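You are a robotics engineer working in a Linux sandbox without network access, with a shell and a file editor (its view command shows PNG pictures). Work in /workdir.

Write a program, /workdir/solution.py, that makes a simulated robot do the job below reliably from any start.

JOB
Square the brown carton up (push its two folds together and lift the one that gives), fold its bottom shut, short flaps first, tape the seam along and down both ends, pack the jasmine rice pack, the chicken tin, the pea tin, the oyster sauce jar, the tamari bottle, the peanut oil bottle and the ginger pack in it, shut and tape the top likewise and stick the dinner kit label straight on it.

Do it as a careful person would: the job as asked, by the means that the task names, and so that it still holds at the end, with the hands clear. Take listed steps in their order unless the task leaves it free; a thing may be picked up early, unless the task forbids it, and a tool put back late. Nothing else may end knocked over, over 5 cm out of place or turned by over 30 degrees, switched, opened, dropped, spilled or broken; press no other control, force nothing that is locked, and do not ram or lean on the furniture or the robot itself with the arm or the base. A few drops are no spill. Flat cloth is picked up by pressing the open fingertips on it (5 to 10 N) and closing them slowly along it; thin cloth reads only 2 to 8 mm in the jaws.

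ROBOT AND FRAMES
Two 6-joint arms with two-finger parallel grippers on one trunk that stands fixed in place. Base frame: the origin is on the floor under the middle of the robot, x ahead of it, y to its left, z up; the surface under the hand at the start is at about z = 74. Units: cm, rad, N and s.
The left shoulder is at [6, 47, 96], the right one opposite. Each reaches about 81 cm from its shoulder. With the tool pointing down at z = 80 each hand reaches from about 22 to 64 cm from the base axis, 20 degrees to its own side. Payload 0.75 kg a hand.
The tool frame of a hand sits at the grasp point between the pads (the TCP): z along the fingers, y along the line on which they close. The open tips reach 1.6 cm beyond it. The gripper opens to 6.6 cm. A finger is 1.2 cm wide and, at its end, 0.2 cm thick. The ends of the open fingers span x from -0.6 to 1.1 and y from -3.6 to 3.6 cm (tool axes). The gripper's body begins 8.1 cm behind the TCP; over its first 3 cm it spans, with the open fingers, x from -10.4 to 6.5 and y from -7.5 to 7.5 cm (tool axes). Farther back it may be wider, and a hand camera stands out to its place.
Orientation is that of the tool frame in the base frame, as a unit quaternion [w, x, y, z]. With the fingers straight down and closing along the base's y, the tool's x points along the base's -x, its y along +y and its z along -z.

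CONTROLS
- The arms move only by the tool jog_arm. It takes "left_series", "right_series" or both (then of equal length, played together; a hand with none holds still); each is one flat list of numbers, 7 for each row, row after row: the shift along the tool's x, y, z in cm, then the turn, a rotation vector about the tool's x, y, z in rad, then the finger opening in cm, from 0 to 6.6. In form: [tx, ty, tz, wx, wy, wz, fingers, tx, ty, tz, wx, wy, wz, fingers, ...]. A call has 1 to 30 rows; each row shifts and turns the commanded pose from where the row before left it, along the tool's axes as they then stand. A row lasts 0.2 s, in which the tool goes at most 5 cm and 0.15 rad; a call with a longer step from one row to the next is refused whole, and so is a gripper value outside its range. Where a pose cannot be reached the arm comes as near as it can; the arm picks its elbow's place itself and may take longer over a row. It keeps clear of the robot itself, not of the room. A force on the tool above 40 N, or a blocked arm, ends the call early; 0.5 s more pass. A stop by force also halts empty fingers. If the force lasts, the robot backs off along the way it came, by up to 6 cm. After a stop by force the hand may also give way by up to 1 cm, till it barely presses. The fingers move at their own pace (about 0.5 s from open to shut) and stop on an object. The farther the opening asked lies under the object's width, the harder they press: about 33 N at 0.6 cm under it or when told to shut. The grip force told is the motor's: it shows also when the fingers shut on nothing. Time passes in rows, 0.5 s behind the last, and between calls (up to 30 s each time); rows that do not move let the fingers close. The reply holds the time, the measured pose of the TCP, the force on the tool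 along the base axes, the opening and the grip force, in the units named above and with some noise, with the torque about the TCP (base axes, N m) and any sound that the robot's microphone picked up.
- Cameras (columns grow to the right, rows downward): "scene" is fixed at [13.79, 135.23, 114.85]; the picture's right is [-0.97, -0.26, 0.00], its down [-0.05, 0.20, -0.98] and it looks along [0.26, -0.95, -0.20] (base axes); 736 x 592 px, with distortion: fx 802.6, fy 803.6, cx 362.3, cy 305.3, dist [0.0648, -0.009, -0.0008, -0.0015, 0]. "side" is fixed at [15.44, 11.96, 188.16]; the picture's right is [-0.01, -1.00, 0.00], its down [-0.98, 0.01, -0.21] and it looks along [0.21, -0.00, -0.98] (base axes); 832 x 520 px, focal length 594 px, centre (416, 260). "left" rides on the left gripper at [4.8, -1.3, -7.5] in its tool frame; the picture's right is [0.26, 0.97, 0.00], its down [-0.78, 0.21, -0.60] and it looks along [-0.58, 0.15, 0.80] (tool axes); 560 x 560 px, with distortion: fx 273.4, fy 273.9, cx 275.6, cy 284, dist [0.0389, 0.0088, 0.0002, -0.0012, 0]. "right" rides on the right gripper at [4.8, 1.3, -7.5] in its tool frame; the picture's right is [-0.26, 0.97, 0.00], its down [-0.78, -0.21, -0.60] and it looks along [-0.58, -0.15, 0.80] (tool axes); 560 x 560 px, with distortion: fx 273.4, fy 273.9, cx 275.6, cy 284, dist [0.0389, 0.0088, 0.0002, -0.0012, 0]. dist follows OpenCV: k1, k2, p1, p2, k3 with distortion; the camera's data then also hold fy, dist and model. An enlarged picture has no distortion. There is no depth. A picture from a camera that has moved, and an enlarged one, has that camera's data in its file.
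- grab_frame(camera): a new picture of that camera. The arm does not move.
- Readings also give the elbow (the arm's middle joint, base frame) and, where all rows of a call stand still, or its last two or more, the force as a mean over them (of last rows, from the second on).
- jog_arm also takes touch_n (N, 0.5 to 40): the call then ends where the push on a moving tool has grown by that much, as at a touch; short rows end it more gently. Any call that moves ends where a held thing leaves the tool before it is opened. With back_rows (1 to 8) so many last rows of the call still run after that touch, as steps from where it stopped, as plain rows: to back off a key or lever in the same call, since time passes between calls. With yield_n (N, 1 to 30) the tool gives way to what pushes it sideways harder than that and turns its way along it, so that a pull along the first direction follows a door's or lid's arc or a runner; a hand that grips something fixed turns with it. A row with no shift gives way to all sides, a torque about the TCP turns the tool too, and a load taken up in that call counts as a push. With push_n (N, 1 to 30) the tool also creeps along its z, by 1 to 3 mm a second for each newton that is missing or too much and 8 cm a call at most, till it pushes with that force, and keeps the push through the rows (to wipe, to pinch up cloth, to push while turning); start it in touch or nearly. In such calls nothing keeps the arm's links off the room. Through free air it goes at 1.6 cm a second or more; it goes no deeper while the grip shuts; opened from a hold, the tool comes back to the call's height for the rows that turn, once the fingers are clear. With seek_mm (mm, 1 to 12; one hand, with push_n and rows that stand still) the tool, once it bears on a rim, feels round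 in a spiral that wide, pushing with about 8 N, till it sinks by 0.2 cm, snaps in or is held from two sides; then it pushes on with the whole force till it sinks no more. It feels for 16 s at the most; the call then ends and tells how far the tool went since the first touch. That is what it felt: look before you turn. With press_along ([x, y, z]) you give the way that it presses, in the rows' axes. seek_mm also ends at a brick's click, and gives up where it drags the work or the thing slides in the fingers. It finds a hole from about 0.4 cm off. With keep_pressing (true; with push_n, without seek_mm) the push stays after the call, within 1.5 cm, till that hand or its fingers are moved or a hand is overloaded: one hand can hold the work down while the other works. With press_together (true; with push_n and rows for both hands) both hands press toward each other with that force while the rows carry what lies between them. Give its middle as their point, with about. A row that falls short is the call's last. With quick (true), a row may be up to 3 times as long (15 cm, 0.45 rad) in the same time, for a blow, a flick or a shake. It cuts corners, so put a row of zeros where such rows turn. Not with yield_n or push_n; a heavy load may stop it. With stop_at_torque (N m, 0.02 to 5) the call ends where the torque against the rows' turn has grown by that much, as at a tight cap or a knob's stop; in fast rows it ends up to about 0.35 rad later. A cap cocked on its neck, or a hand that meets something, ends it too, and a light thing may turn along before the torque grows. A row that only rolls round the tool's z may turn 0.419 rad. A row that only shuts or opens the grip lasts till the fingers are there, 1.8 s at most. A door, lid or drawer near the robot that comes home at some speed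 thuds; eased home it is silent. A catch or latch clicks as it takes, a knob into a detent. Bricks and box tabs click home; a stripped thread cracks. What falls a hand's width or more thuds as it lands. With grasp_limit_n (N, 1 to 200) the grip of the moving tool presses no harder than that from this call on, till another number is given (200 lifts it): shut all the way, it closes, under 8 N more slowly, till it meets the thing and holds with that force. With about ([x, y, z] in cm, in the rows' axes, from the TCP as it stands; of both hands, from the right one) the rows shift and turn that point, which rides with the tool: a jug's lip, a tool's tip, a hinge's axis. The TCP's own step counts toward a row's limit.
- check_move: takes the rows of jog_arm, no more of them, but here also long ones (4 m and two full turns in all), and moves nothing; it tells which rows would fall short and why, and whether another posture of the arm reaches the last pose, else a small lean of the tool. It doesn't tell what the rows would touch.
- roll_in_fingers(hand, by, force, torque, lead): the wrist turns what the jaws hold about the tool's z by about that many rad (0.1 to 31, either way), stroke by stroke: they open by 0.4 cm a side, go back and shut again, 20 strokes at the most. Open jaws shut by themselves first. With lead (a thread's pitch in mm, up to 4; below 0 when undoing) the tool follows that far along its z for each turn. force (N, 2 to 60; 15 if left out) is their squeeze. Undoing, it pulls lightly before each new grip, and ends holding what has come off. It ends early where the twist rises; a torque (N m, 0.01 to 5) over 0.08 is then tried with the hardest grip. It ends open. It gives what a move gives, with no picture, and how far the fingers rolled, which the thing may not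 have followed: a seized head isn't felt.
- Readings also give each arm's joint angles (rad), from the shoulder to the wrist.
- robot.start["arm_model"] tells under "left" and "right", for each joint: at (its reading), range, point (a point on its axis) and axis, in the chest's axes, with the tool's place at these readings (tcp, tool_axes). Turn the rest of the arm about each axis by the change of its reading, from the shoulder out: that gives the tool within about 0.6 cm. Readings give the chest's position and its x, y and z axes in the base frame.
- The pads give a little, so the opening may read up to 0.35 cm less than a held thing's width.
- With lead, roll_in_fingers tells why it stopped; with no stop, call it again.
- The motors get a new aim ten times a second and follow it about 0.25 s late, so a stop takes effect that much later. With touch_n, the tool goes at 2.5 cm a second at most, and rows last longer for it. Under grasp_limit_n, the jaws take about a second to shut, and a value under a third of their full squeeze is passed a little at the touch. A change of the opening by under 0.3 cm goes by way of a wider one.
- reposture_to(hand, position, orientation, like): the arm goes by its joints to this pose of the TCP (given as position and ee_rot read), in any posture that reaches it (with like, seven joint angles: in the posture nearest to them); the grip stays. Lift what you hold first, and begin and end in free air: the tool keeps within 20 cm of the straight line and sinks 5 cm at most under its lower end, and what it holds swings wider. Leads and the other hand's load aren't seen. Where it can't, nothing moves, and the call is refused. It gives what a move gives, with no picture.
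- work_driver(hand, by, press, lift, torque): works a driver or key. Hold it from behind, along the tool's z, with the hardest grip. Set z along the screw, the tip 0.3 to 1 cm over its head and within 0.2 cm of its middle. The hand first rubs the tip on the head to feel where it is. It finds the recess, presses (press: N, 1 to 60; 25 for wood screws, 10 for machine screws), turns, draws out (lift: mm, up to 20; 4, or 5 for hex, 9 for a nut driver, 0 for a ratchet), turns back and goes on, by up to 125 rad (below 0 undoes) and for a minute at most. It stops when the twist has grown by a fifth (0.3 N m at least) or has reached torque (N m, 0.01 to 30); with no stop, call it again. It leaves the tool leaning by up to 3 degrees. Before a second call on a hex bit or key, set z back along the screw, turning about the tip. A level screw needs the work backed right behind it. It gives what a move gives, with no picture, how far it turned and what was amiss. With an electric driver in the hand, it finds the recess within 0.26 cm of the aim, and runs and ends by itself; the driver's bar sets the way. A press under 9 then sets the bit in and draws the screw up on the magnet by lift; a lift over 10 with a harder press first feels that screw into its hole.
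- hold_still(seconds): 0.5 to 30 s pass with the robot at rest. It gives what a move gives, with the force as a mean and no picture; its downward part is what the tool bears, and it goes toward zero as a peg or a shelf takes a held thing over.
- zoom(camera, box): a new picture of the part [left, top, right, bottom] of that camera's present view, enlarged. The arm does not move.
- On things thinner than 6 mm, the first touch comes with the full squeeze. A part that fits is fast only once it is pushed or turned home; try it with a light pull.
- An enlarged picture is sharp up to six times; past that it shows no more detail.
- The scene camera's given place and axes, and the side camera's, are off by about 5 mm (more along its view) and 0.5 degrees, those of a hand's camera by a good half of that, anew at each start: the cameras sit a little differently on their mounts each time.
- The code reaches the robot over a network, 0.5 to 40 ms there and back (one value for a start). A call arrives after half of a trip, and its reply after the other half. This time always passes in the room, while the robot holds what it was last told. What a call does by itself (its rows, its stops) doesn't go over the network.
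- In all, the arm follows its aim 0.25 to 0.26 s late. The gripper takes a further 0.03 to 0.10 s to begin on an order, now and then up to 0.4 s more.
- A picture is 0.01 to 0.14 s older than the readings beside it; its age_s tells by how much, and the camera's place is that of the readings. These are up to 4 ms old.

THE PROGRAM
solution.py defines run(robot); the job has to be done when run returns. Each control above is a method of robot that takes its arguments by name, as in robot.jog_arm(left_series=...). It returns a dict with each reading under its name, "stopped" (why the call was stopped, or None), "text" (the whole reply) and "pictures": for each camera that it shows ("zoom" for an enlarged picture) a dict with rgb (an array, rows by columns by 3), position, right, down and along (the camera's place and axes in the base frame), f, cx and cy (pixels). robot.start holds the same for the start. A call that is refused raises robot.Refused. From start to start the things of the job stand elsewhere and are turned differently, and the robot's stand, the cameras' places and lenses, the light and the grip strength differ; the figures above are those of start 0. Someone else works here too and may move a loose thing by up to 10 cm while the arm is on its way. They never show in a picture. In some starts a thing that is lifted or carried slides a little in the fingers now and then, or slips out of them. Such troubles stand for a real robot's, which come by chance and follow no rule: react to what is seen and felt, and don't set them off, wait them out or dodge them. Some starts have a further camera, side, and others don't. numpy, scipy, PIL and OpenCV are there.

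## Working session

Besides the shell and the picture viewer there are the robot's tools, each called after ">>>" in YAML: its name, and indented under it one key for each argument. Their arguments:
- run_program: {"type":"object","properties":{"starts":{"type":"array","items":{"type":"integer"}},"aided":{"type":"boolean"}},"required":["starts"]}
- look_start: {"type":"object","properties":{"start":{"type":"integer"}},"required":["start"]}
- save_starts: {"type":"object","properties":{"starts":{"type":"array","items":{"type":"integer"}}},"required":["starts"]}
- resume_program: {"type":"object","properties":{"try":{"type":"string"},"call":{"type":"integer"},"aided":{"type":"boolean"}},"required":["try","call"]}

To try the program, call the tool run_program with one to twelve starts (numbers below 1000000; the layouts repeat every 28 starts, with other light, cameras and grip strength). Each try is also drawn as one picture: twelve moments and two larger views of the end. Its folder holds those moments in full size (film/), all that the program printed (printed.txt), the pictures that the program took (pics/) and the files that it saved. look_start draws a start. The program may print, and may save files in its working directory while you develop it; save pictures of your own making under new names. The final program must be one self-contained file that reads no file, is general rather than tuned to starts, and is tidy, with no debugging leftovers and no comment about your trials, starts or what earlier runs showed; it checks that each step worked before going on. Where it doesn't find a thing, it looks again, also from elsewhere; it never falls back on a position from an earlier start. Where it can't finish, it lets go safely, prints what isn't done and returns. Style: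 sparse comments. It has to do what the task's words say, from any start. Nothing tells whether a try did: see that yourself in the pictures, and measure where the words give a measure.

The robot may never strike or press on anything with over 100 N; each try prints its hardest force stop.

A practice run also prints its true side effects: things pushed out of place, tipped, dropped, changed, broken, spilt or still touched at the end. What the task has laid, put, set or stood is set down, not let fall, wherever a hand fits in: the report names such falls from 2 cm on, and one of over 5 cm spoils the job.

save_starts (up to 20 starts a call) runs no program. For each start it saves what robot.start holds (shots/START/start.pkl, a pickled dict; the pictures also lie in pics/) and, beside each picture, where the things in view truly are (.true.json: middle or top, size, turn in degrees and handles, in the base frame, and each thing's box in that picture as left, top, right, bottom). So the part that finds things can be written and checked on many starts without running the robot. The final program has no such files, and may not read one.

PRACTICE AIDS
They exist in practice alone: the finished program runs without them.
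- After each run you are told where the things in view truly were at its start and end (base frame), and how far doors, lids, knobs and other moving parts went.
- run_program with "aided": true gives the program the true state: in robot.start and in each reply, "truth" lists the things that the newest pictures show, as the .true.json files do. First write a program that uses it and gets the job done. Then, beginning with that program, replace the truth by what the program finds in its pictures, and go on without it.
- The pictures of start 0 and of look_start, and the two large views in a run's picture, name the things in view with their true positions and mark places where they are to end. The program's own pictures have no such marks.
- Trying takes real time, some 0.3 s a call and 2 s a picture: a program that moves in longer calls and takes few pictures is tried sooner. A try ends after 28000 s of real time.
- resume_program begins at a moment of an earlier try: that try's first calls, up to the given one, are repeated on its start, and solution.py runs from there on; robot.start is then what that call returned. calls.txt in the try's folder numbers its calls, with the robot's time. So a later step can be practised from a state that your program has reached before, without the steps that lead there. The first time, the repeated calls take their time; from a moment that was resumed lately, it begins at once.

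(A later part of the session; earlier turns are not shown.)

```bash
cd /workdir; cat src/b_shapes.py; cat dev/hook.py; cat ed.py; cat rep.sh; cat tm.sh; cat mv.sh
```

```text
# ---- Shapes ----

class Part:
    """A box between two corners in a frame, or the upright cylinder in that box."""

    def __init__(self, frame, low, high, colour=None, curved=False):
        low, high = vec(*low), vec(*high)
        self.frame = frame @ pose((low + high) / 2)
        self.half = np.abs(high - low) / 2
        self.colour, self.curved = colour, curved

    def moved(self, T):
        return Part(T @ self.frame, -self.half, self.half, self.colour, self.curved)

    def edges(self, eye, step):
        """Points along the edges and outlines, and their directions, scaled to the half sizes."""
        def along(axis):
            count = int(round(2 * self.half[axis] / step))
            return np.outer((np.arange(count) + 0.5) / max(count, 1) * 2 - 1, np.eye(3)[axis])

        if self.curved:
            a = np.linspace(0, 360, int(max(10, 6 * self.half[0] / step)), endpoint=False)
            ring = np.column_stack([cos(a), sin(a), 0 * a])
            side = unit(np.cross(Z, apply(inv(self.frame), eye)))
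            lines = [(ring + s * Z, np.cross(Z, ring)) for s in (-1, 1)] + [(along(2) + s * side, Z) for s in (-1, 1)]
        else:
            lines = [(along(k) + np.roll((0, s, t), k), np.eye(3)[k]) for k in range(3) for s in (-1, 1) for t in (-1, 1)]
        return np.vstack([p for p, _ in lines]), np.vstack([np.broadcast_to(d, p.shape) for p, d in lines])

    def depths(self, eye, rays):
        """How far along each ray it meets the part."""
        o, d = apply(inv(self.frame), eye) / self.half, rays @ self.frame[:3, :3] / self.half + 1e-9
        near, far = (-np.sign(d) - o) / d, (np.sign(d) - o) / d
        if self.curved:
            a, b, c = ((u * v)[..., :2].sum(-1) for u, v in ((d, d), (d, o), (o, o)))
            square = b * b - a * (c - 1)
            root = np.sign(square) * np.sqrt(np.abs(square))
            near[:, 0], far[:, 0] = (-b - root) / a, (-b + root) / a
        near, far = near.max(1), far.min(1)
        return np.where((near < far) & (near > 0), near, np.inf)


def drum(frame, radius, bottom, top, colour):
    return Part(frame, (-radius, -radius, bottom), (radius, radius, top), colour, True)


def cast(parts, eye, rays):
    """The index of the part that each ray meets first (-1 for none), and how far along."""
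    depths = np.array([np.full(len(rays), 1e6)] + [part.depths(eye, rays) for part in parts])
    return depths.argmin(0) - 1, depths.min(0)


def clearances(these, those):
    """Lower bounds of the distances from a set of parts to each of some others."""
    least = np.full(len(those), 6.0)
    if not these or not those:
        return least
    A, a = np.array([p.frame for p in these]), np.array([p.half for p in these])
    B, b = np.array([p.frame for p in those]), np.array([p.half for p in those])
    i, j = np.nonzero(norm(A[:, None, :3, 3] - B[:, :3, 3]) - norm(a)[:, None] - norm(b) < 6)
    if not len(i):
        return least
    u, v = A[i, :3, :3].swapaxes(1, 2), B[j, :3, :3].swapaxes(1, 2)
    between = (A[i, :3, 3] - B[j, :3, 3])[:, None]
    mixed = np.cross(u[:, :, None], v[:, None]).reshape(-1, 9, 3)
    axes = unit(np.concatenate([u, v, mixed, between, between * (1, 1, 0)], 1) + 1e-6)
    gaps = np.abs((axes * between).sum(-1))
    for own, half, curved in ((u, a[i], [these[k].curved for k in i]), (v, b[j], [those[k].curved for k in j])):
        spans = np.abs(axes @ own.swapaxes(1, 2)) * half[:, None]
        gaps -= spans[..., 2] + np.where(np.array(curved)[:, None], norm(spans[..., :2]), spans[..., :2].sum(-1))
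    np.minimum.at(least, j, gaps.max(1))
    return least


def clearance(these, those):
    return clearances(these, those).min(initial=6)


def hand_parts(T, gap):
    slices = ((-0.6, 1, 0.6, 1.6, 0), (-1.2, 1.5, 1.4, 0, -2), (-2, 2.1, 2.2, -2, -4), (-2.8, 2.8, 2.5, -4, -7.7))
    fingers = [Part(T, (back, s * gap / 2, top), (front, s * (gap / 2 + thick), bottom))
               for s in (-1, 1) for back, front, thick, top, bottom in slices]
    return fingers + [Part(T, (-3.6, -7.5, -7.7), (3, 7.5, -10.6)), Part(T, (3, -3.5, -7.6), (7.5, 3.5, -12)),
                      Part(T, (-10.9, -2.5, -10.6), (3.5, 2.5, -14.6)), drum(T, 4, -23, -10.6, None)]


def arm_parts(side, q, gap):
    T, points, axes = chain(side, q)
    links = [drum(pose(points[k], aim(points[k + 1] - points[k], axes[1])), 4, start, 33, None) for k, start in ((1, 16), (2, -4))]
    return hand_parts(T, gap) + links


def block(low, high):
    return Part(np.eye(4), low, high)


FURNITURE = [block((-30, -70, 60), (18.7, 70, 84)), block((20, -120, 60), (120, 120, TABLE))]
FURNITURE += [drum(pose(SHOULDER[side]), 8, -14, 4, None) for side in SIDES]
OUTSKIRTS = [block((65, -120, TABLE), (120, 120, 110))] + [block((15, 58 * s, TABLE), (65, 120 * s, 88)) for s in (-1, 1)]

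FAR, LEFT, NEAR, RIGHT = range(4)
BOARD = 0.32


class Carton:
    """The frame lies in the middle of the walls, x along the long ones, z toward the upper flaps."""

    def __init__(self, frame, corner=90.0, upper=(0, 0, 0, 0), lower=0.0):
        self.frame, self.corner, self.upper, self.lower = frame, corner, vec(*upper), lower

    @staticmethod
    def lying(x, y, yaw, corner=2.0):
        middle = pose((0, -8 * cos(corner), BOARD + 8 * sin(corner)), np.column_stack([Y, -Z, -X]))
        return Carton(spot(x, y, TABLE, yaw) @ middle, corner)

    def become(self, other):
        vars(self).update(vars(other))

    @property
    def top(self):
        return self.frame @ shift(0, 0, 5.6)

    @property
    def yaw(self):
        return bearing(self.frame[:3, 0])

    @property
    def bed(self):
        """The spot on the table under the lowest wall while the carton lies."""
        return spot(*self.wall(LEFT)[:2, 3], TABLE, self.yaw - 90)

    def wall(self, k):
        """The middle of a wall, x pointing out."""
        short = spot(11, 0, 0, self.corner - 90)
        long = spot(8 * cos(self.corner), 8 * sin(self.corner), 0, 90)
        return self.frame @ turn(Z, 180 * (k // 2)) @ (long if k % 2 else short) @ shift(BOARD / 2, 0, 0)

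    def flap(self, k, angle, end=1):
        """The middle of a flap's crease, z along the flap when it is folded in by the angle."""
        return self.wall(k) @ turn(X, 90 - 90 * end) @ shift(0, 0, 5.6 if k % 2 else 5.25) @ turn(Y, -angle)

    def parts(self):
        parts, t = [], BOARD / 2
        for k in range(4):
            w, h = (11, 5.6) if k % 2 else (8, 5.25)
            parts.append(Part(self.wall(k), (-t, -w, -h), (t, w, h), 'brown'))
            for frame in (self.flap(k, self.upper[k]), self.flap(k, self.lower, -1)):
                parts.append(Part(frame, (-t, 0.3 - w, 0), (t, w - 0.3, 7.97), 'brown'))
        return parts


def pack_shape(length, width, height, colour):
    return lambda T: [Part(T, (-length / 2, -width / 2, 0), (length / 2, width / 2, height), colour)]


def round_shape(*bands):
    """Bands of (radius, top, colour) from the foot up."""
    bottoms = [0] + [top for _, top, _ in bands]
    return lambda T: [drum(T, radius, bottom, top, colour) for bottom, (radius, top, colour) in zip(bottoms, bands)]


def gun_shape(T):
    roll = T @ shift(4.15, 1.1, 0)
    return [drum(roll, 5.25, 0.5, 5.2, 'amber'), drum(roll, 3.6, 5.2, 5.3, 'red'),
            Part(T, (-15.35, -2.7, 1.6), (-2, -0.7, 4.2), 'red'), drum(T @ shift(14.1, -5, 0), 1.25, 0.3, 5.5, 'black')]


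def tape_shape(T):
    """The tape on the gun, from the roll to the roller."""
    roller = T @ spot(14.1, -5, 0, -12)
    return [gun_shape(T)[0], drum(roller, 1.3, 0.5, 5.3, 'amber'), Part(roller, (-9, -1.3, 0.5), (0, 0, 5.3), 'amber')]


def label_shape(T):
    return [Part(T, (-5.7, -3.8, -0.02), (2.5, 3.8, 0.02), 'white'), Part(T, (2.5, -3.8, -0.02), (5.7, 3.8, 0.02), 'red')]


def feeder_shape(T):
    return label_shape(T @ shift(0, 0, 7.5)) + [Part(T, (-3.5, -5.8, 0), (8, 5.8, 7.2), 'black')]


SHAPES = {
    'jasmine rice pack': pack_shape(5.6, 4, 8.8, 'rust'),
    'chicken tin': round_shape((2.7, 5.75, 'yellow'), (2.7, 6, 'metal')),
    'pea tin': round_shape((2.7, 7.15, 'green'), (2.7, 7.4, 'metal')),
    'oyster sauce jar': round_shape((2.3, 3.8, 'blue'), (2.1, 5.1, 'sauce'), (2, 6.6, 'blue')),
    'tamari bottle': round_shape((2, 4.9, 'red'), (1.9, 6, 'sauce'), (1, 7.4, 'sauce'), (1.1, 9, 'red')),
    'peanut oil bottle': round_shape((1.8, 4.3, 'black'), (1.7, 5.3, 'amber'), (1, 6.4, 'amber'), (1.1, 8, 'black')),
    'ginger pack': pack_shape(4.4, 3, 6, 'purple'),
    'tape gun': gun_shape,
    'label feeder': feeder_shape}


class Thing:
    """Something loose, with its frame under its foot."""

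    def __init__(self, name):
        self.name, self.frame = name, None
        head = self.shape(np.eye(4))[-1]
        self.height, self.head = head.frame[2, 3] + head.half[2], 2 * head.half[:2]
        self.round = all(part.curved for part in self.shape(np.eye(4)))
        self.yaws = [0] if self.round else range(0, 180, 30) if 'pack' in name else range(0, 360, 15)

    def shape(self, frame):
        return SHAPES[self.name](frame)

    def parts(self):
        return [] if self.frame is None else self.shape(self.frame)


# ======== development harness ========
import pickle, os, sys, time, traceback
np.set_printoptions(precision=1, suppress=True, linewidth=250)
_LOG = open('log.txt', 'w'); _CALLS = open('moves.txt', 'w')
def log(*a): print(*a, file=_LOG, flush=True); print(*a, file=_CALLS, flush=True)
def fmt(v): return '(' + ','.join('%.1f' % x for x in v) + ')'
class _Robot:
    def __init__(s, robot): s.r = robot; s.start = robot.start; s.Refused = robot.Refused; s.n = 0; s.truth = {}; s.now = {}; s.last = robot.start; s.see(robot.start)
    def see(s, r): s.now = {t['name']: t for t in r.get('truth') or []}; s.truth.update(s.now)
    def __getattr__(s, name):
        def call(**k):
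            s.n += 1; r = getattr(s.r, name)(**k); s.see(r)
            if name in ('jog_arm', 'hold_still'): s.last = r
            if r['stopped']: log('   !!', s.n, r['stopped'])
            extra = {a: b for a, b in r.items() if a not in ('stopped', 'text', 'time', 'chest position', 'chest axes', 'pictures', 'truth', 'taken', 'stops so far') and 'stopped' not in a and not a.startswith(('left_', 'right_'))}
            extra = {a: b for a, b in extra.items() if 'joints allow' not in a}
            if extra and name != 'zoom': (log if set(extra) - {'heard'} or 'thud' in str(extra) else lambda *a: print(*a, file=_CALLS))('   --', s.n, extra)
            return r
        return call
def _where(): return ' '.join(f'{f.name}:{f.lineno}' for f in traceback.extract_stack()[:-2] if f.filename == __file__ and f.lineno > _FIRST and f.lineno < _LAST and f.name not in ('run', '<lambda>', 'attempt'))
def _state():
    o = []
    for n, t in R.now.items():
        if 'now' in t and 'carton' in n: o.append('S=%.0f' % (180 - t['now'] if 'back' in n else t['now']) if 'wall' in n else ''.join(w[0] for w in n.split()[2:4]) + '=%.0f' % t['now'] if abs(t['now']) > 1.5 else '')
    t = R.now.get('brown carton')
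    return ' '.join(sorted(set(o))) + (f" C{fmt(t['centre'])} y{t['yaw']:g} t{t['tilt']:g}" if t else '')
def _wrap(owner, name):
    def deco(f):
        old = getattr(owner, name) if owner else globals()[name]
        new = lambda *a, **k: f(old, *a, **k)
        setattr(owner, name, new) if owner else globals().__setitem__(name, new)
    return deco
@_wrap(Hands, 'play')
def _(old, c, tracks, *a, **k):
    try: return old(c, tracks, *a, **k)
    finally:
        print(R.n, R.last['time'], _where(), *[f"| {a.side[0]} {fmt(a.at[:3,3])} e{fmt(a.lag)} F{np.round(R.last[a.side+'_contact_force']).astype(int).tolist()} g{a.gap}{_feel(a)}" for a in tracks], _state(), file=_CALLS, flush=True)
        for a, t in tracks.items():
            if np.abs(t[-1] - a.reading).max() > 1.5 and not R.last['stopped']: log('   branch', R.n, t[-1], a.reading)
class _P(pickle.Pickler):
    def persistent_id(s, o): return o.__name__ if isinstance(o, type) and globals().get(o.__name__) is o else 'R' if o is R else None
class _U(pickle.Unpickler):
    def persistent_load(s, n): return globals()[n]
def _dump(name, o): _P(open(name + '.pk', 'wb')).dump(o)
def _pstate(p): return {**vars(p), 'rgb': cv2.imencode('.jpg', p.rgb[..., ::-1], [1, 97])[1], 'clear': cv2.imencode('.png', p.clear)[1]}
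def _pset(p, d): vars(p).update(d, rgb=np.ascontiguousarray(cv2.imdecode(d['rgb'], 1)[..., ::-1]), clear=cv2.imdecode(d['clear'], 0))
Picture.__getstate__, Picture.__setstate__ = _pstate, _pset
_SEEN = []; _FITS = []; _ALL = []
@_wrap(Cell, 'picture')
def _(old, c, *a, **k):
    p = old(c, *a, **k); p.n = R.n; p.truth = dict(R.now); p.where = _where(); _SEEN[:] = [p]; _dump(f'p{R.n:04d}', p); return p
@_wrap(None, 'fit')
def _(old, *a, **k):
    r = old(*a, **k); _FITS[:] = [r]; _ALL.append(r); return r
_Q = [0]
@_wrap(None, 'refine')
def _(old, *a, **k):
    r = old(*a, **k); _Q[0] = r[1]; return r
def _draw(name, parts):
    p = _SEEN[0]; im = p.rgb[..., ::-1].copy()
    for u in Outline(p, parts, 2).pixels: cv2.circle(im, tuple(np.rint(u).astype(int).tolist()), 1, (0, 255, 0), -1)
    cv2.putText(im, f'{START} {R.n} {name}', (5, 25), 0, .8, (0, 255, 255), 2); cv2.imwrite(f'v_{R.n:04d}_{name}.jpg', im)
def _off(th):
    n = {'tape gun': 'red tape gun', 'label feeder': 'dinner kit label'}.get(th.name, th.name); t = R.truth.get(n)
    if not t or th.frame is None: return f'{th.name[:4]} ?'
    c = th.frame @ shift(0, 0, 0 if 'label' in n else 2.9 if 'gun' in n else th.height / 2)
    return f"{th.name[:4]}{fmt(c[:2,3]-t['centre'][:2])}" + ('' if th.round else '%.0f' % wrap(bearing(th.frame[:3, 0]) - t['yaw'] - 90 * ('label' in n), 180)) + (f" TILT{t['tilt']}" if t['tilt'] > 3 else '')
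def _coff(c):
    t = R.now.get('brown carton')
    return f"at{fmt(c.carton.frame[:2,3])} y{c.carton.yaw:.0f} S{c.carton.corner:.0f} {c.carton.upper.round().astype(int).tolist()} " + (f"err{fmt(c.carton.wall(LEFT)[:3,3]-t['centre'])}{wrap(c.carton.yaw-t['yaw'],180):.0f}" if t else '')
@_wrap(Cell, 'measure')
def _(old, c, *a, **k):
    try: return old(c, *a, **k)
    finally: log('  measure', R.n, 'sup %.2f/%d' % _FITS[0][1:] if _FITS else '', _coff(c), '|', _state().split(' C(')[0]); _SEEN and _draw('carton', c.carton.parts())
@_wrap(Cell, 'sight')
def _(old, c, th, *a, **k):
    r = old(c, th, *a, **k); (log if r > 1 else lambda *a: print(*a, file=_CALLS))('  sight', R.n, 'q%.2f moved %.1f' % (_Q[0], r), _off(th)); _draw(th.name[:4].strip(), th.parts()); return r
@_wrap(Cell, 'calibrate')
def _(old, c):
    try: return old(c)
    finally: log('  calibrate sup %.2f' % _FITS[0][1], fmt(c.left.errors[:6]), fmt(c.right.errors[:6]), c.carton and _coff(c))
@_wrap(None, 'gauge_gun')
def _(old, c, *a, **k):
    try: return old(c, *a, **k)
    finally:
        _draw('gun', tape_shape(c.right.at @ c.right.hold) + c.carton.parts()); H = c.right.hold @ GUN_GRASP; log('  gun', R.n, fmt(H[:3, 3]), fmt(np.degrees(rotvec(H[:3, :3]))), 'sup %.2f' % max(f[1] for f in _ALL[-5:]), _feel(c.right))
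@_wrap(None, 'place')
def _(old, *a, **k):
    th = next(x for x in a if isinstance(x, Arm)).held; r = old(*a, **k); log('  placed', R.n, fmt(th.frame[:2, 3]), _off(th)); return r
@_wrap(None, 'let_go')
def _(old, c, *a, **k):
    e = sys.exc_info()[1]; e and log('  RETRY', R.n, str(e)[:90], [(x.name, x.lineno) for x in traceback.extract_tb(e.__traceback__) if _FIRST < x.lineno < _LAST][1:]); e and snap('retry', (42, 10, 85), 35); return old(c, *a, **k)
@_wrap(None, 'tape_gaps')
def _(old, c, *a, **k):
    r = old(c, *a, **k); log('  tape', *[''.join(str(int(np.clip(x * 30, 0, 9))) for x in g) for g in r], c.heard.count('rip')); c.heard = ''; return r
def _roller(a):
    t, b = R.now.get('red tape gun'), R.now.get('brown carton'); G = a.at @ a.hold; c = a.hands.carton
    if not t or not b: return ''
    u, v = unit(apply(G, (0, 0, 2.9)) - apply(G, (-9.35, -1.7, 2.9))), unit(np.array(t['centre']) - t['handles'][0]); Q = rot(np.cross(u, v)) @ G[:3, :3]
    yaw = c.yaw + wrap(b['yaw'] - c.yaw, 180); side = np.sign(apply(inv(c.frame), b['centre'])[1]); T = spot(*b['centre'], yaw) @ shift(-8 * side * cos(c.corner), -8.16 * side, 5.6)
    return 'T' + fmt(apply(inv(T), t['centre'] + Q @ (14.1, -5, 0))) + 't%d' % t['tilt']
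def _feel(a):
    c = a.hands
    return (' R' + fmt(apply(inv(c.carton.top), (a.at @ a.hold @ ROLLER)[:3, 3])) + _roller(a) if a.held is c.gun else '') + _feel2(a)
def _feel2(a):
    if not a.push.any(): return ''
    J = jacobian(a.side, a.reading); n = unit(a.push); j = (J.T @ np.r_[n, np.cross(a.at[:3, :3] @ a.point, n)] / 100 * GIVE / DRAG)
    d = (a.q - a.offset(a.q) - a.reading + a.trim + 0 * DRAG * a.drag) / DRAG
    return ' P%.0f%+.1f' % (norm(a.push), j @ d / (j @ j))
def snap(name, at=None, size=22, cam='scene'):
    p = R.r.start['pictures'].get(cam) or _CAMS[cam]; d = np.array(at) - p['position']; z = d @ p['along']; u = p['cx'] + p['f'] * (d @ p['right']) / z; v = p['cy'] + p['f'] * (d @ p['down']) / z; s = p['f'] * size / z; H, W = p['rgb'].shape[:2]
    im = R.zoom(camera=cam, box=[max(0, u - s), max(0, v - s * H / W), min(W, u + s), min(H, v + s * H / W)])['pictures']['zoom']['rgb'][..., ::-1].copy()
    cv2.putText(im, f'{START} {R.n} {name}', (5, 25), 0, .8, (0, 255, 255), 2); cv2.imwrite(f'v_{R.n:04d}_{name}.jpg', im)
START = int(os.getcwd().split('start')[-1]) if 'start' in os.getcwd() else -1
def run(robot):
    global R, _CAMS
    R = _Robot(robot); first = 0; t0 = time.time(); _CAMS = robot.start.get('pictures')
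    if robot.start['time'] > 0: first, R.n, R.truth, _CAMS, cell = _U(open(f'/workdir/runs/{RESUME[START]}.pk', 'rb')).load()
    else: cell = Cell(R)
    for o, fresh in zip([cell, *cell.arms], (lambda c: [c, *c.arms])(Cell(R))): vars(o).update({k: v for k, v in vars(fresh).items() if k not in vars(o)})
    for k, (name, step) in list(enumerate(steps(cell)))[first:STOP]:
        try: attempt(cell, step)
        except Exception as e:
            log('FAIL', k, name, repr(e), [(x.name, x.lineno) for x in traceback.extract_tb(e.__traceback__) if x.lineno < _LAST][-5:]); snap('fail', (42, 0, 85), 35); return
        cell.wait(.5); _dump(f'm{k+1}', (k + 1, R.n, R.truth, _CAMS, cell)); log(f'# m{k+1} call {R.n} t {R.last["time"]:.0f} real {time.time()-t0:.0f} {name}')
        if k == 0:
            log('  front', cell.front, 'edge', cell.edge, *map(_off, cell.things))
            pickle.dump({'edge': cell.edge, 'front': cell.front, **{t.name: t.frame for t in cell.things}}, open(f'/workdir/data/lay{START%28}.pkl', 'wb'))
    cell.look(cell.left, apply(cell.carton.top, [(x, y, 0) for x in (-11, 11) for y in (-8, 8)])); _draw('end', cell.carton.parts()[:1]); cell.left.park(); log('DONE')
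import glob
def sub(*pairs):
    """replace in whichever src file holds the text"""
    for a,b in zip(pairs[::2],pairs[1::2]):
        F=[f for f in sorted(glob.glob('/workdir/src/?_*.py')) if a in open(f).read()]
        if not F: print('NOT FOUND:',a[:70])
        for f in F: s=open(f).read(); open(f,'w').write(s.replace(a,b))
def put(text):
    """replace a whole def/class by name (same indentation)"""
    import re
    text=text.strip('\n')+'\n'; head=re.match(r'( *)(def|class) \w+[(:]',text); ind=head.group(1)
    for f in sorted(glob.glob('/workdir/src/?_*.py')):
        s=open(f).read(); m=re.search('^'+re.escape(head.group(0)),s,re.M)
        if m:
            e=re.compile(r'\n+(?= {0,%d}\S)|\n*\Z'%len(ind)).search(s,m.end())
            open(f,'w').write(s[:m.start()]+text.rstrip('\n')+s[e.start():]); return
    print('NOT FOUND:',head.group(0))
#!/bin/bash
# rep.sh NNN [pattern]
for d in $(ls -d /workdir/runs/$1_* | sort -t t -k3 -n); do echo "== ${d##*/} $(grep '^# m' $d/log.txt | tail -1)"; grep -E "${2:-RETRY|FAIL|DONE|  tape |moved|branch|thud}" $d/log.txt | sed 's/; the commanded pose.*one//; s/ (the readings are from after the stop)//' | cut -c1-230; done
#!/bin/bash
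grep -E 'R\(.*T\(|rip|snap|  tape ' runs/$1/moves.txt | sed -E "s/^([0-9]+) .*F(\[[^]]*\]) g([0-9.]*) R/\1 R/; s/ +S=.*C\(/ C(/; s/ t90$//; s/,(87|79)\.[0-9]\) y/) /; s/.*-- [0-9]+ \{'heard': (.*)\}/  \1/; s/ +gun [0-9]+ .*sup/ gauge/" | awk '{ if ($0 ~ /^  /) printf "%s", $0; else printf "\n%s", $0 }' | sed -E 's/ \([^)]*\)//g; s/["'"'"']//g'
#!/bin/bash
d=${1:-$(ls -d /workdir/runs/* | tail -1)}; cut -c1-240 $d/moves.txt | sed 's/roll:[0-9]*//; s/ *S=[0-9].*C(/ C(/; s/^\([0-9]*\) [0-9.]* /\1 /; s/ t90$//'
```

```bash
cd /workdir; cat src/a_kin.py; cat src/d_vision.py
```

```text
"""Sets up a carton, packs a dinner kit in it, tapes it shut and labels it."""
import itertools

import cv2
import numpy as np
from scipy.spatial.transform import Rotation

X, Y, Z = np.eye(3)
TABLE = 74.0
OPEN = 6.6
SIDES = ('left', 'right')


class Trouble(Exception):
    pass


def require(condition, complaint):
    if not condition:
        raise Trouble(complaint)


# ---- Geometry ----

def vec(*values):
    return np.array(values, float)


def norm(v):
    return np.linalg.norm(v, axis=-1)


def unit(v):
    v = np.asarray(v, float)
    return v / (norm(v)[..., None] + 1e-12)


def sin(degrees):
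    return np.sin(np.radians(degrees))


def cos(degrees):
    return np.cos(np.radians(degrees))


def wrap(angle, period=2 * np.pi):
    return (angle + period / 2) % period - period / 2


def heading(degrees):
    return vec(cos(degrees), sin(degrees), 0)


def bearing(v):
    return np.degrees(np.arctan2(v[1], v[0]))


def rot(v):
    return cv2.Rodrigues(np.array(v, float))[0]


def rotvec(R):
    return Rotation.from_matrix(R).as_rotvec()


def pose(p, R=np.eye(3)):
    T = np.eye(4)
    T[:3, :3], T[:3, 3] = R, p
    return T


def shift(x, y, z):
    return pose((x, y, z))


def turn(axis, degrees):
    return pose(0, rot(unit(axis) * np.radians(degrees)))


def spot(x, y, z, yaw):
    return shift(x, y, z) @ turn(Z, yaw)


def inv(T):
    return pose(-T[:3, :3].T @ T[:3, 3], T[:3, :3].T)


def apply(T, points):
    return np.asarray(points, float) @ T[:3, :3].T + T[:3, 3]


def blend(A, B, t):
    return pose(A[:3, 3] + t * (B[:3, 3] - A[:3, 3]), A[:3, :3] @ rot(t * rotvec(A[:3, :3].T @ B[:3, :3])))


def apart(A, B):
    """The distance and the angle between two poses."""
    return norm(A[:3, 3] - B[:3, 3]), np.arccos(np.clip(((A[:3, :3] * B[:3, :3]).sum() - 1) / 2, -1, 1))


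def aim(z, x):
    z = unit(z)
    x = unit(x - z * np.dot(x, z))
    return np.column_stack([x, np.cross(z, x), z])


def lean(degrees, toward):
    return unit(toward) * sin(degrees) - Z * cos(degrees)


def tip(point, along, camera):
    """The tool pose with the fingertips at a point and the hand's camera on a given side."""
    return pose(point, aim(along, camera)) @ shift(-0.25, 0, -1.6)


# ---- Kinematics ----

SHOULDER = {'left': vec(6, 47, 96), 'right': vec(6, -47, 96)}
UPPER, KINK, FORE, HAND = 30.58, 0.196, 30.0, 19.98
LOW = vec(-3.05, -1.81, 0.45, -3.05, -1.83, -3.05)
HIGH = vec(3.05, 1.22, 2.8, 3.05, 2.19, 3.05)


def chain(side, q):
    """The tool pose, and a point on each joint's axis with its direction."""
    R0 = rot(Z * q[0])
    elbow = SHOULDER[side] + R0 @ rot(Y * (q[1] + KINK))[:, 2] * UPPER
    R2 = R0 @ rot(Y * (q[1] + q[2]))
    wrist = elbow + R2[:, 2] * FORE
    R3 = R2 @ rot(Z * q[3])
    R = R3 @ rot(Y * q[4]) @ rot(Z * q[5])
    points = np.array([SHOULDER[side], SHOULDER[side], elbow, wrist, wrist, wrist])
    axes = np.array([Z, R0[:, 1], R0[:, 1], R2[:, 2], R3[:, 1], R[:, 2]])
    return pose(wrist + R[:, 2] * HAND, R), points, axes


def jacobian(side, q):
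    T, points, axes = chain(side, q)
    return np.vstack([np.cross(axes, T[:3, 3] - points).T, axes.T])


def stretch(side, T):
    return norm(T[:3, 3] - T[:3, 2] * HAND - SHOULDER[side])


def postures(side, T):
    """Both wrist postures for a tool pose; none when it is out of reach."""
    w = T[:3, 3] - T[:3, 2] * HAND - SHOULDER[side]
    d = norm(w)
    if not 12 < d < UPPER + FORE - 0.3:
        return []
    bend = np.arccos((d * d - UPPER ** 2 - FORE ** 2) / (2 * UPPER * FORE))
    q0 = np.arctan2(w[1], w[0])
    q1 = np.arccos(w[2] / d) - np.arctan2(FORE * np.sin(bend), UPPER + FORE * np.cos(bend)) - KINK
    q2 = bend + KINK
    W = (rot(Z * q0) @ rot(Y * (q1 + q2))).T @ T[:3, :3]
    q3, q4, q5 = np.arctan2(W[1, 2], W[0, 2]), np.arccos(np.clip(W[2, 2], -1, 1)), np.arctan2(W[2, 1], -W[2, 0])
    return [vec(q0, q1, q2, q3, q4, q5), vec(q0, q1, q2, wrap(q3 + np.pi), -q4, wrap(q5 + np.pi))]


def weight_torques(side, q):
    T, points, axes = chain(side, q)
    masses = ((0.8, 0.35 * points[1] + 0.65 * points[2], 2), (0.75, 0.4 * points[2] + 0.6 * points[3], 3),
              (1.0, points[3] + 9 * T[:3, 2], 6))
    torque = np.zeros(6)
    for mass, centre, n in masses:
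        arm = centre - points[:n]
        torque[:n] += 0.0981 * mass * (arm[:, 0] * axes[:n, 1] - arm[:, 1] * axes[:n, 0])
    return torque


def ease(q):
    return min((q - LOW).min(), (HIGH - q).min())
# ---- Pictures ----

MOUNT = {'left': pose((4.8, -1.3, -7.5), aim(vec(-0.577, 0.153, 0.802), vec(0.257, 0.966, 0))),
         'right': pose((4.8, 1.3, -7.5), aim(vec(-0.577, -0.153, 0.802), vec(-0.257, 0.966, 0)))}

# Ranges of hue, saturation and brightness, the last relative to the table's.
ANY = (-360, 360)
COLOURS = {'brown': ((22, 39), (0.25, 0.62), (0.25, 2.5)), 'amber': ((22, 34), (0.48, 1), (0.3, 2.5)),
           'yellow': ((36, 48), (0.45, 1), (0.3, 2.5)), 'rust': ((8, 18), (0.42, 1), (0.3, 2.5)),
           'red': ((-14, 7), (0.35, 1), (0.3, 2.5)), 'green': ((90, 150), (0.25, 1), (0.2, 2.5)),
           'blue': ((205, 232), (0.38, 1), (0.3, 2.5)), 'purple': ((260, 305), (0.25, 1), (0.25, 2.5)),
           'black': (ANY, (0, 0.35), (0.01, 0.38)), 'sauce': (ANY, (0, 0.7), (0.01, 0.42)),
           'metal': (ANY, (0, 0.22), (0.35, 9)), 'white': (ANY, (0, 0.18), (0.7, 9))}


def nudge(six):
    return pose(six[:3], rot(np.radians(six[3:])))


def match(hsv, colour):
    """How well each pixel fits a colour, from 0 to 1."""
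    (h0, h1), (s0, s1), (v0, v1) = COLOURS[colour]
    h, s, v = np.moveaxis(hsv, -1, 0)
    hue = ((h1 - h0) / 2 - np.abs(wrap(h - (h0 + h1) / 2, 360))) / 4
    light = np.minimum(np.log((v + 1e-3) / v0), np.log(v1 / (v + 1e-3))) / 0.4
    return np.clip(1 + np.minimum(np.minimum(hue, light), np.minimum(s - s0, s1 - s) / 0.1), 0, 1)


class Picture:
    def __init__(self, data, arm, hiding=()):
        self.rgb = np.ascontiguousarray(data['rgb'])
        self.focal, self.centre = vec(data['f'], data.get('fy') or data['f']), vec(data['cx'], data['cy'])
        self.dist = np.zeros(5) if data.get('dist') is None else vec(*data['dist'])
        self.arm, self.reading, self.hiding = arm, arm.reading, list(hiding)
        self.place = self.placed(arm.errors)
        self.clear = self.beside_fingers(arm.gap)
        pixels = self.rgb[::6, ::6][self.clear[::6, ::6] > 0].astype(np.float32) + 1
        plain = pixels[pixels.min(1) / pixels.max(1) >= min(0.78, np.quantile(pixels.min(1) / pixels.max(1), 0.9))]
        order = np.argsort(plain.sum(1))
        self.white = plain[order[len(order) // 2:len(order) * 9 // 10]].mean(0)

    def placed(self, errors):
        return chain(self.arm.side, self.reading + self.arm.offset(self.reading, errors))[0] @ MOUNT[self.arm.side] @ nudge(errors[12:])

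    def beside_fingers(self, gap):
        clear = np.zeros(self.rgb.shape[:2], np.uint8)
        clear[2:-2, 2:-2] = 1
        finger = [(x, gap / 2 + y, z) for xs, thick, z in (((-0.5, 1), 0.3, 1.7), ((-2.2, 2.2), 2.5, -3.9), ((-2.8, 2.8), 2.5, -7))
                  for x in xs for y in (0, thick)]
        for s in (-1, 1):
            outline = self.project(np.array(finger) * (1, s, 1), MOUNT[self.arm.side])
            cv2.fillConvexPoly(clear, cv2.convexHull(outline.astype(np.int32)), 0)
            cv2.polylines(clear, [cv2.convexHull(outline.astype(np.int32))], True, 0, int(self.focal[0] / 12))
        return clear

    def project(self, points, place=None):
        c = apply(inv(self.place if place is None else place), points)
        depth = np.maximum(c[..., 2], 1e-3)
        x, y = np.clip(c[..., 0] / depth, -9, 9), np.clip(c[..., 1] / depth, -9, 9)
        k1, k2, p1, p2, _ = self.dist
        r = np.minimum(x * x + y * y, 2.5)
        gain = 1 + k1 * r + k2 * r * r
        bent = [x * gain + 2 * p1 * x * y + p2 * (r + 2 * x * x), y * gain + p1 * (r + 2 * y * y) + 2 * p2 * x * y]
        return np.stack(bent, -1) * self.focal + self.centre

    def rays(self, pixels):
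        K = np.array([[self.focal[0], 0, self.centre[0]], [0, self.focal[1], self.centre[1]], [0, 0, 1]])
        flat = cv2.undistortPoints(np.array(pixels, float).reshape(-1, 1, 2), K, self.dist)[:, 0]
        return unit(np.column_stack([flat, np.ones(len(flat))]) @ self.place[:3, :3].T)

    def pick(self, image, pixels):
        u, v = np.moveaxis(np.clip(np.rint(pixels).astype(int), 0, np.array(image.shape[1::-1]) - 1), -1, 0)
        return image[v, u]

    def hsv(self, colours):
        colours = np.asarray(colours, np.float32) / self.white
        return cv2.cvtColor(colours.reshape(-1, 1, 3), cv2.COLOR_RGB2HSV).reshape(colours.shape)

    def shows(self, colour):
        return match(self.hsv(cv2.blur(self.rgb, (2, 2))[::2, ::2]), colour)

    def sees(self, points, parts=()):
        """Which points lie in the picture with nothing in front of them."""
        eye = self.place[:3, 3]
        depth = cast(self.hiding + list(parts), eye, unit(points - eye))[1]
        return (self.pick(self.clear, self.project(points)) > 0) & (depth > norm(points - eye) - 0.2)


class Outline:
    """The visible edges of some parts in a picture, and how edge-like the picture is across each."""

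    def __init__(self, picture, parts, reach):
        self.picture = picture
        eye = picture.place[:3, 3]
        edges = [part.edges(eye, 1.5 if part.colour == 'brown' else 0.7) for part in parts]
        self.owner = np.concatenate([np.full(len(points), k) for k, (points, _) in enumerate(edges)])
        self.local, ahead = (np.vstack(a) for a in zip(*edges))
        points = self.points(parts)
        pixels = picture.project(points)
        along = unit(picture.project(self.points(parts, 0.01 * ahead)) - pixels)
        normal = along[:, ::-1] * (1, -1)
        behind = [cast(parts, eye, picture.rays(pixels + s * normal)) for s in (-2.5, 2.5)]
        flip = behind[0][1] > behind[1][1]
        normal[flip] *= -1
        colours = np.array([part.colour for part in parts] + [''])
        inner, outer = (colours[np.where(flip, behind[1 - k][0], behind[k][0])] for k in (0, 1))
        crease = (inner == outer) & (np.abs(behind[0][1] - behind[1][1]) < 2)
        keep = picture.sees(points + 0.15 * unit(eye - points), parts) & (inner != '') & ~crease
        self.owner, self.local, self.pixels, self.normal = self.owner[keep], self.local[keep], pixels[keep], normal[keep]
        self.steps = np.arange(-reach - 3, reach + 3.1, 0.5)
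        self.peaks = self.edginess(along[keep], inner[keep], (inner != outer)[keep]) if keep.any() else np.zeros((0, len(self.steps)))

    def points(self, parts, offset=0):
        frames, halves = np.array([p.frame for p in parts])[self.owner], np.array([p.half for p in parts])[self.owner]
        return np.einsum('nij,nj->ni', frames[:, :3, :3], (self.local + offset) * halves) + frames[:, :3, 3]

    def moved(self, parts, place=None):
        return ((self.picture.project(self.points(parts), place) - self.pixels) * self.normal).sum(1)

    def edginess(self, along, inner, distinct):
        picture = self.picture
        grid = self.pixels[:, None] + self.steps[:, None] * self.normal[:, None]
        rgb = np.mean([cv2.remap(picture.rgb, (grid + t * along[:, None]).astype(np.float32), None, cv2.INTER_LINEAR)
                       for t in (-1.5, 0, 1.5)], 0)
        rgb = cv2.GaussianBlur(rgb, (7, 1), 1.4)
        before, after = np.roll(rgb, 5, 1), np.roll(rgb, -5, 1)
        slope = (np.roll(rgb, -2, 1) - np.roll(rgb, 2, 1)) / picture.white
        strength = norm(slope - 0.6 * slope.mean(-1, keepdims=True))
        peaks = (strength > np.roll(strength, 1, 1)) & (strength >= np.roll(strength, -1, 1))
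        peaks = peaks * np.tanh(strength / (0.01 + 0.04 * ((before + after) / picture.white).mean(-1))) ** 2
        for colour in set(inner):
            rows = inner == colour
            peaks[rows] *= match(picture.hsv(before[rows]), colour)
            peaks[rows] *= 1 - 0.7 * distinct[rows, None] * match(picture.hsv(after[rows]), colour)
        peaks[:, :5] = peaks[:, -5:] = 0
        return peaks * picture.pick(picture.clear, grid)


def fit(pictures, build, guess, spread, blurs=(8, 3, 1.2), placing=None):
    """Adjusts the values that build a shape until its edges lie on those in the pictures.

    Returns the values, the share of edge points that found an edge, and how many there were.
    """
    guess, spread = vec(*guess), vec(*spread)
    scaled = np.zeros(len(guess))
    for blur, finer in zip(blurs, blurs[1:] + blurs[-1:]):
        values = guess + scaled * spread
        if placing:
            for picture in pictures:
                picture.place = placing(picture, values)
        outlines = [Outline(picture, build(values), round(2.5 * blur)) for picture in pictures]
        peaks, steps = np.vstack([o.peaks for o in outlines]), outlines[0].steps
        slopes = []
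        for other in values + 0.01 * np.diag(spread):
            parts = build(other)
            slopes.append(np.concatenate([o.moved(parts, placing and placing(o.picture, other)) for o in outlines]))
        J, change = 100 * np.array(slopes).T, np.zeros(len(guess))
        for width in np.geomspace(blur, finer, 10):
            pull = peaks * np.exp(-0.5 * ((steps - (J @ change)[:, None]) / width) ** 2)
            total = pull.sum(1)
            weighted = J.T * total / (total + 0.3) / (2 * width) ** 2
            change = np.linalg.solve(weighted @ J + np.eye(len(guess)), weighted @ (pull @ steps / (total + 1e-9)) - scaled)
        scaled += change
    return guess + scaled * spread, np.minimum(2 * total, 1).sum() / (len(total) + 5), len(total)


def likeness(pictures, parts, frames, count=150):
    """For each frame, how far the parts' colours fill their outline there and not its surroundings."""
    rng = np.random.default_rng(0)
    share = np.array([np.sort(part.half + 0.5)[1:].prod() for part in parts])
    chosen = [parts[k] for k in rng.choice(len(parts), count, p=share / share.sum())]
    cloud = np.array([apply(part.frame, rng.uniform(-1, 1, 3) * (1.2 * part.half + 0.8)) for part in chosen])
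    frames = np.array(frames)
    points = (cloud @ frames[:, :3, :3].swapaxes(1, 2) + frames[:, None, :3, 3]).reshape(-1, 3)
    colours = np.array([part.colour for part in parts] + [''])
    sums = np.zeros((4, len(points)))
    for picture in pictures:
        pixels = picture.project(points)
        seen = np.flatnonzero(picture.pick(picture.clear, pixels))
        if len(seen):
            eyes = np.einsum('fi,fij->fj', picture.place[:3, 3] - frames[:, :3, 3], frames[:, :3, :3])[seen // count]
            expected = colours[cast(parts, eyes, unit(cloud[seen % count] - eyes))[0]]
            hsv = picture.hsv(picture.pick(picture.rgb, pixels[seen]))
            fits = {colour: match(hsv, colour) for colour in set(colours) - {'', 'metal', 'white'}}
            sums[:, seen] += [sum(fits[c] * (expected == c) for c in fits), sum(expected == c for c in fits),
                              np.max(list(fits.values()), 0) * (expected == ''), expected == '']
    good, inside, stray, outside = sums.reshape(4, -1, count).sum(2)
    return good / (inside + count / 10) - (stray + count / 30) / (outside + count / 10) * 0.7


def table_grid(step):
    return np.array([(x, y, TABLE) for x in np.arange(18, 84, step) for y in np.arange(-66, 66, step)])


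def colour_map(pictures, points, colours, width=1):
    """The share of pixels in any of the colours around each point, as a mean over the pictures."""
    total, count = 0, 0.2
    for picture in pictures:
        pixels = picture.project(points)
        seen = picture.pick(picture.clear, pixels)
        size = max(1, round(width * picture.focal[0] / 80))
        image = cv2.blur(np.max([picture.shows(colour) for colour in colours], 0), (size, size))
        total, count = total + seen * picture.pick(image, pixels / 2), count + seen
    return total / count


def best_views(pictures, point, count=5):
    """The nearest pictures that show a point and what lies around it."""
    around = point + 3 * np.vstack([np.eye(3), -np.eye(3)])
    rated = [(p.sees(around).mean() ** 2 / norm(p.place[:3, 3] - point), p) for p in pictures]
    return [p for _, p in sorted(rated, key=lambda r: -r[0])[:count]]


def refine(pictures, shape, frame, blurs=(6, 2.5, 1.2)):
    """Fits a shape that lies on the table near a frame; returns its frame and how well it fits."""
    values, support, _ = fit(pictures, lambda v: shape(frame @ spot(v[0], v[1], 0, v[2])), (0, 0, 0), (1.5, 1.5, 15), blurs)
    return frame @ spot(values[0], values[1], 0, values[2]), support


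def search(pictures, shape, yaws, allowed=lambda points: True):
    """Looks for a shape all over the table; returns its best frame and how well it fits."""
    parts = shape(np.eye(4))
    main = max(parts, key=lambda part: part.half.prod())
    size = main.half[:2].min()
    grid = table_grid(max(1, size / 4))
    colours = {part.colour for part in parts} - {'metal', 'white', 'sauce'}
    hint = np.prod([colour_map(pictures, grid + Z * main.frame[2, 3], [c], 2.5 * size) + 0.05 for c in colours], 0) * allowed(grid)
    cells = grid[np.argsort(-hint)[:min(300, 1200 // len(yaws))]]
    frames = [spot(*cell, yaw) @ pose(-main.frame[:3, 3] * (1, 1, 0)) for cell in cells for yaw in yaws]
    scores = likeness(pictures, parts, frames, 80)
    results = []
    while len(results) < 3:
        frame = frames[scores.argmax()]
        views = best_views(pictures, apply(frame, main.frame[:3, 3]))
        fitted, support = refine(views, shape, frame)
        results.append((fitted, support * likeness(views, parts, [fitted], 400)[0]))
        scores[[d < 3 and a < 0.4 for d, a in (apart(frame, other) for other in frames)]] = -9
    return max(results, key=lambda r: r[1])
```

```bash
cd /workdir; ls runs | tail -30
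```

```text
060_start3
060_start4
060_start7
061_start26
062_start26
063_start26
064_start0
064_start14
064_start16
064_start2
064_start20
064_start21
064_start26
064_start3
064_start4
064_start5
064_start7
064_start9
065_start4
066_start4
067_start4
068_start4
069_start4
070_start16
070_start26
070_start3
070_start6
070_start7
070_start8
071_start16
```

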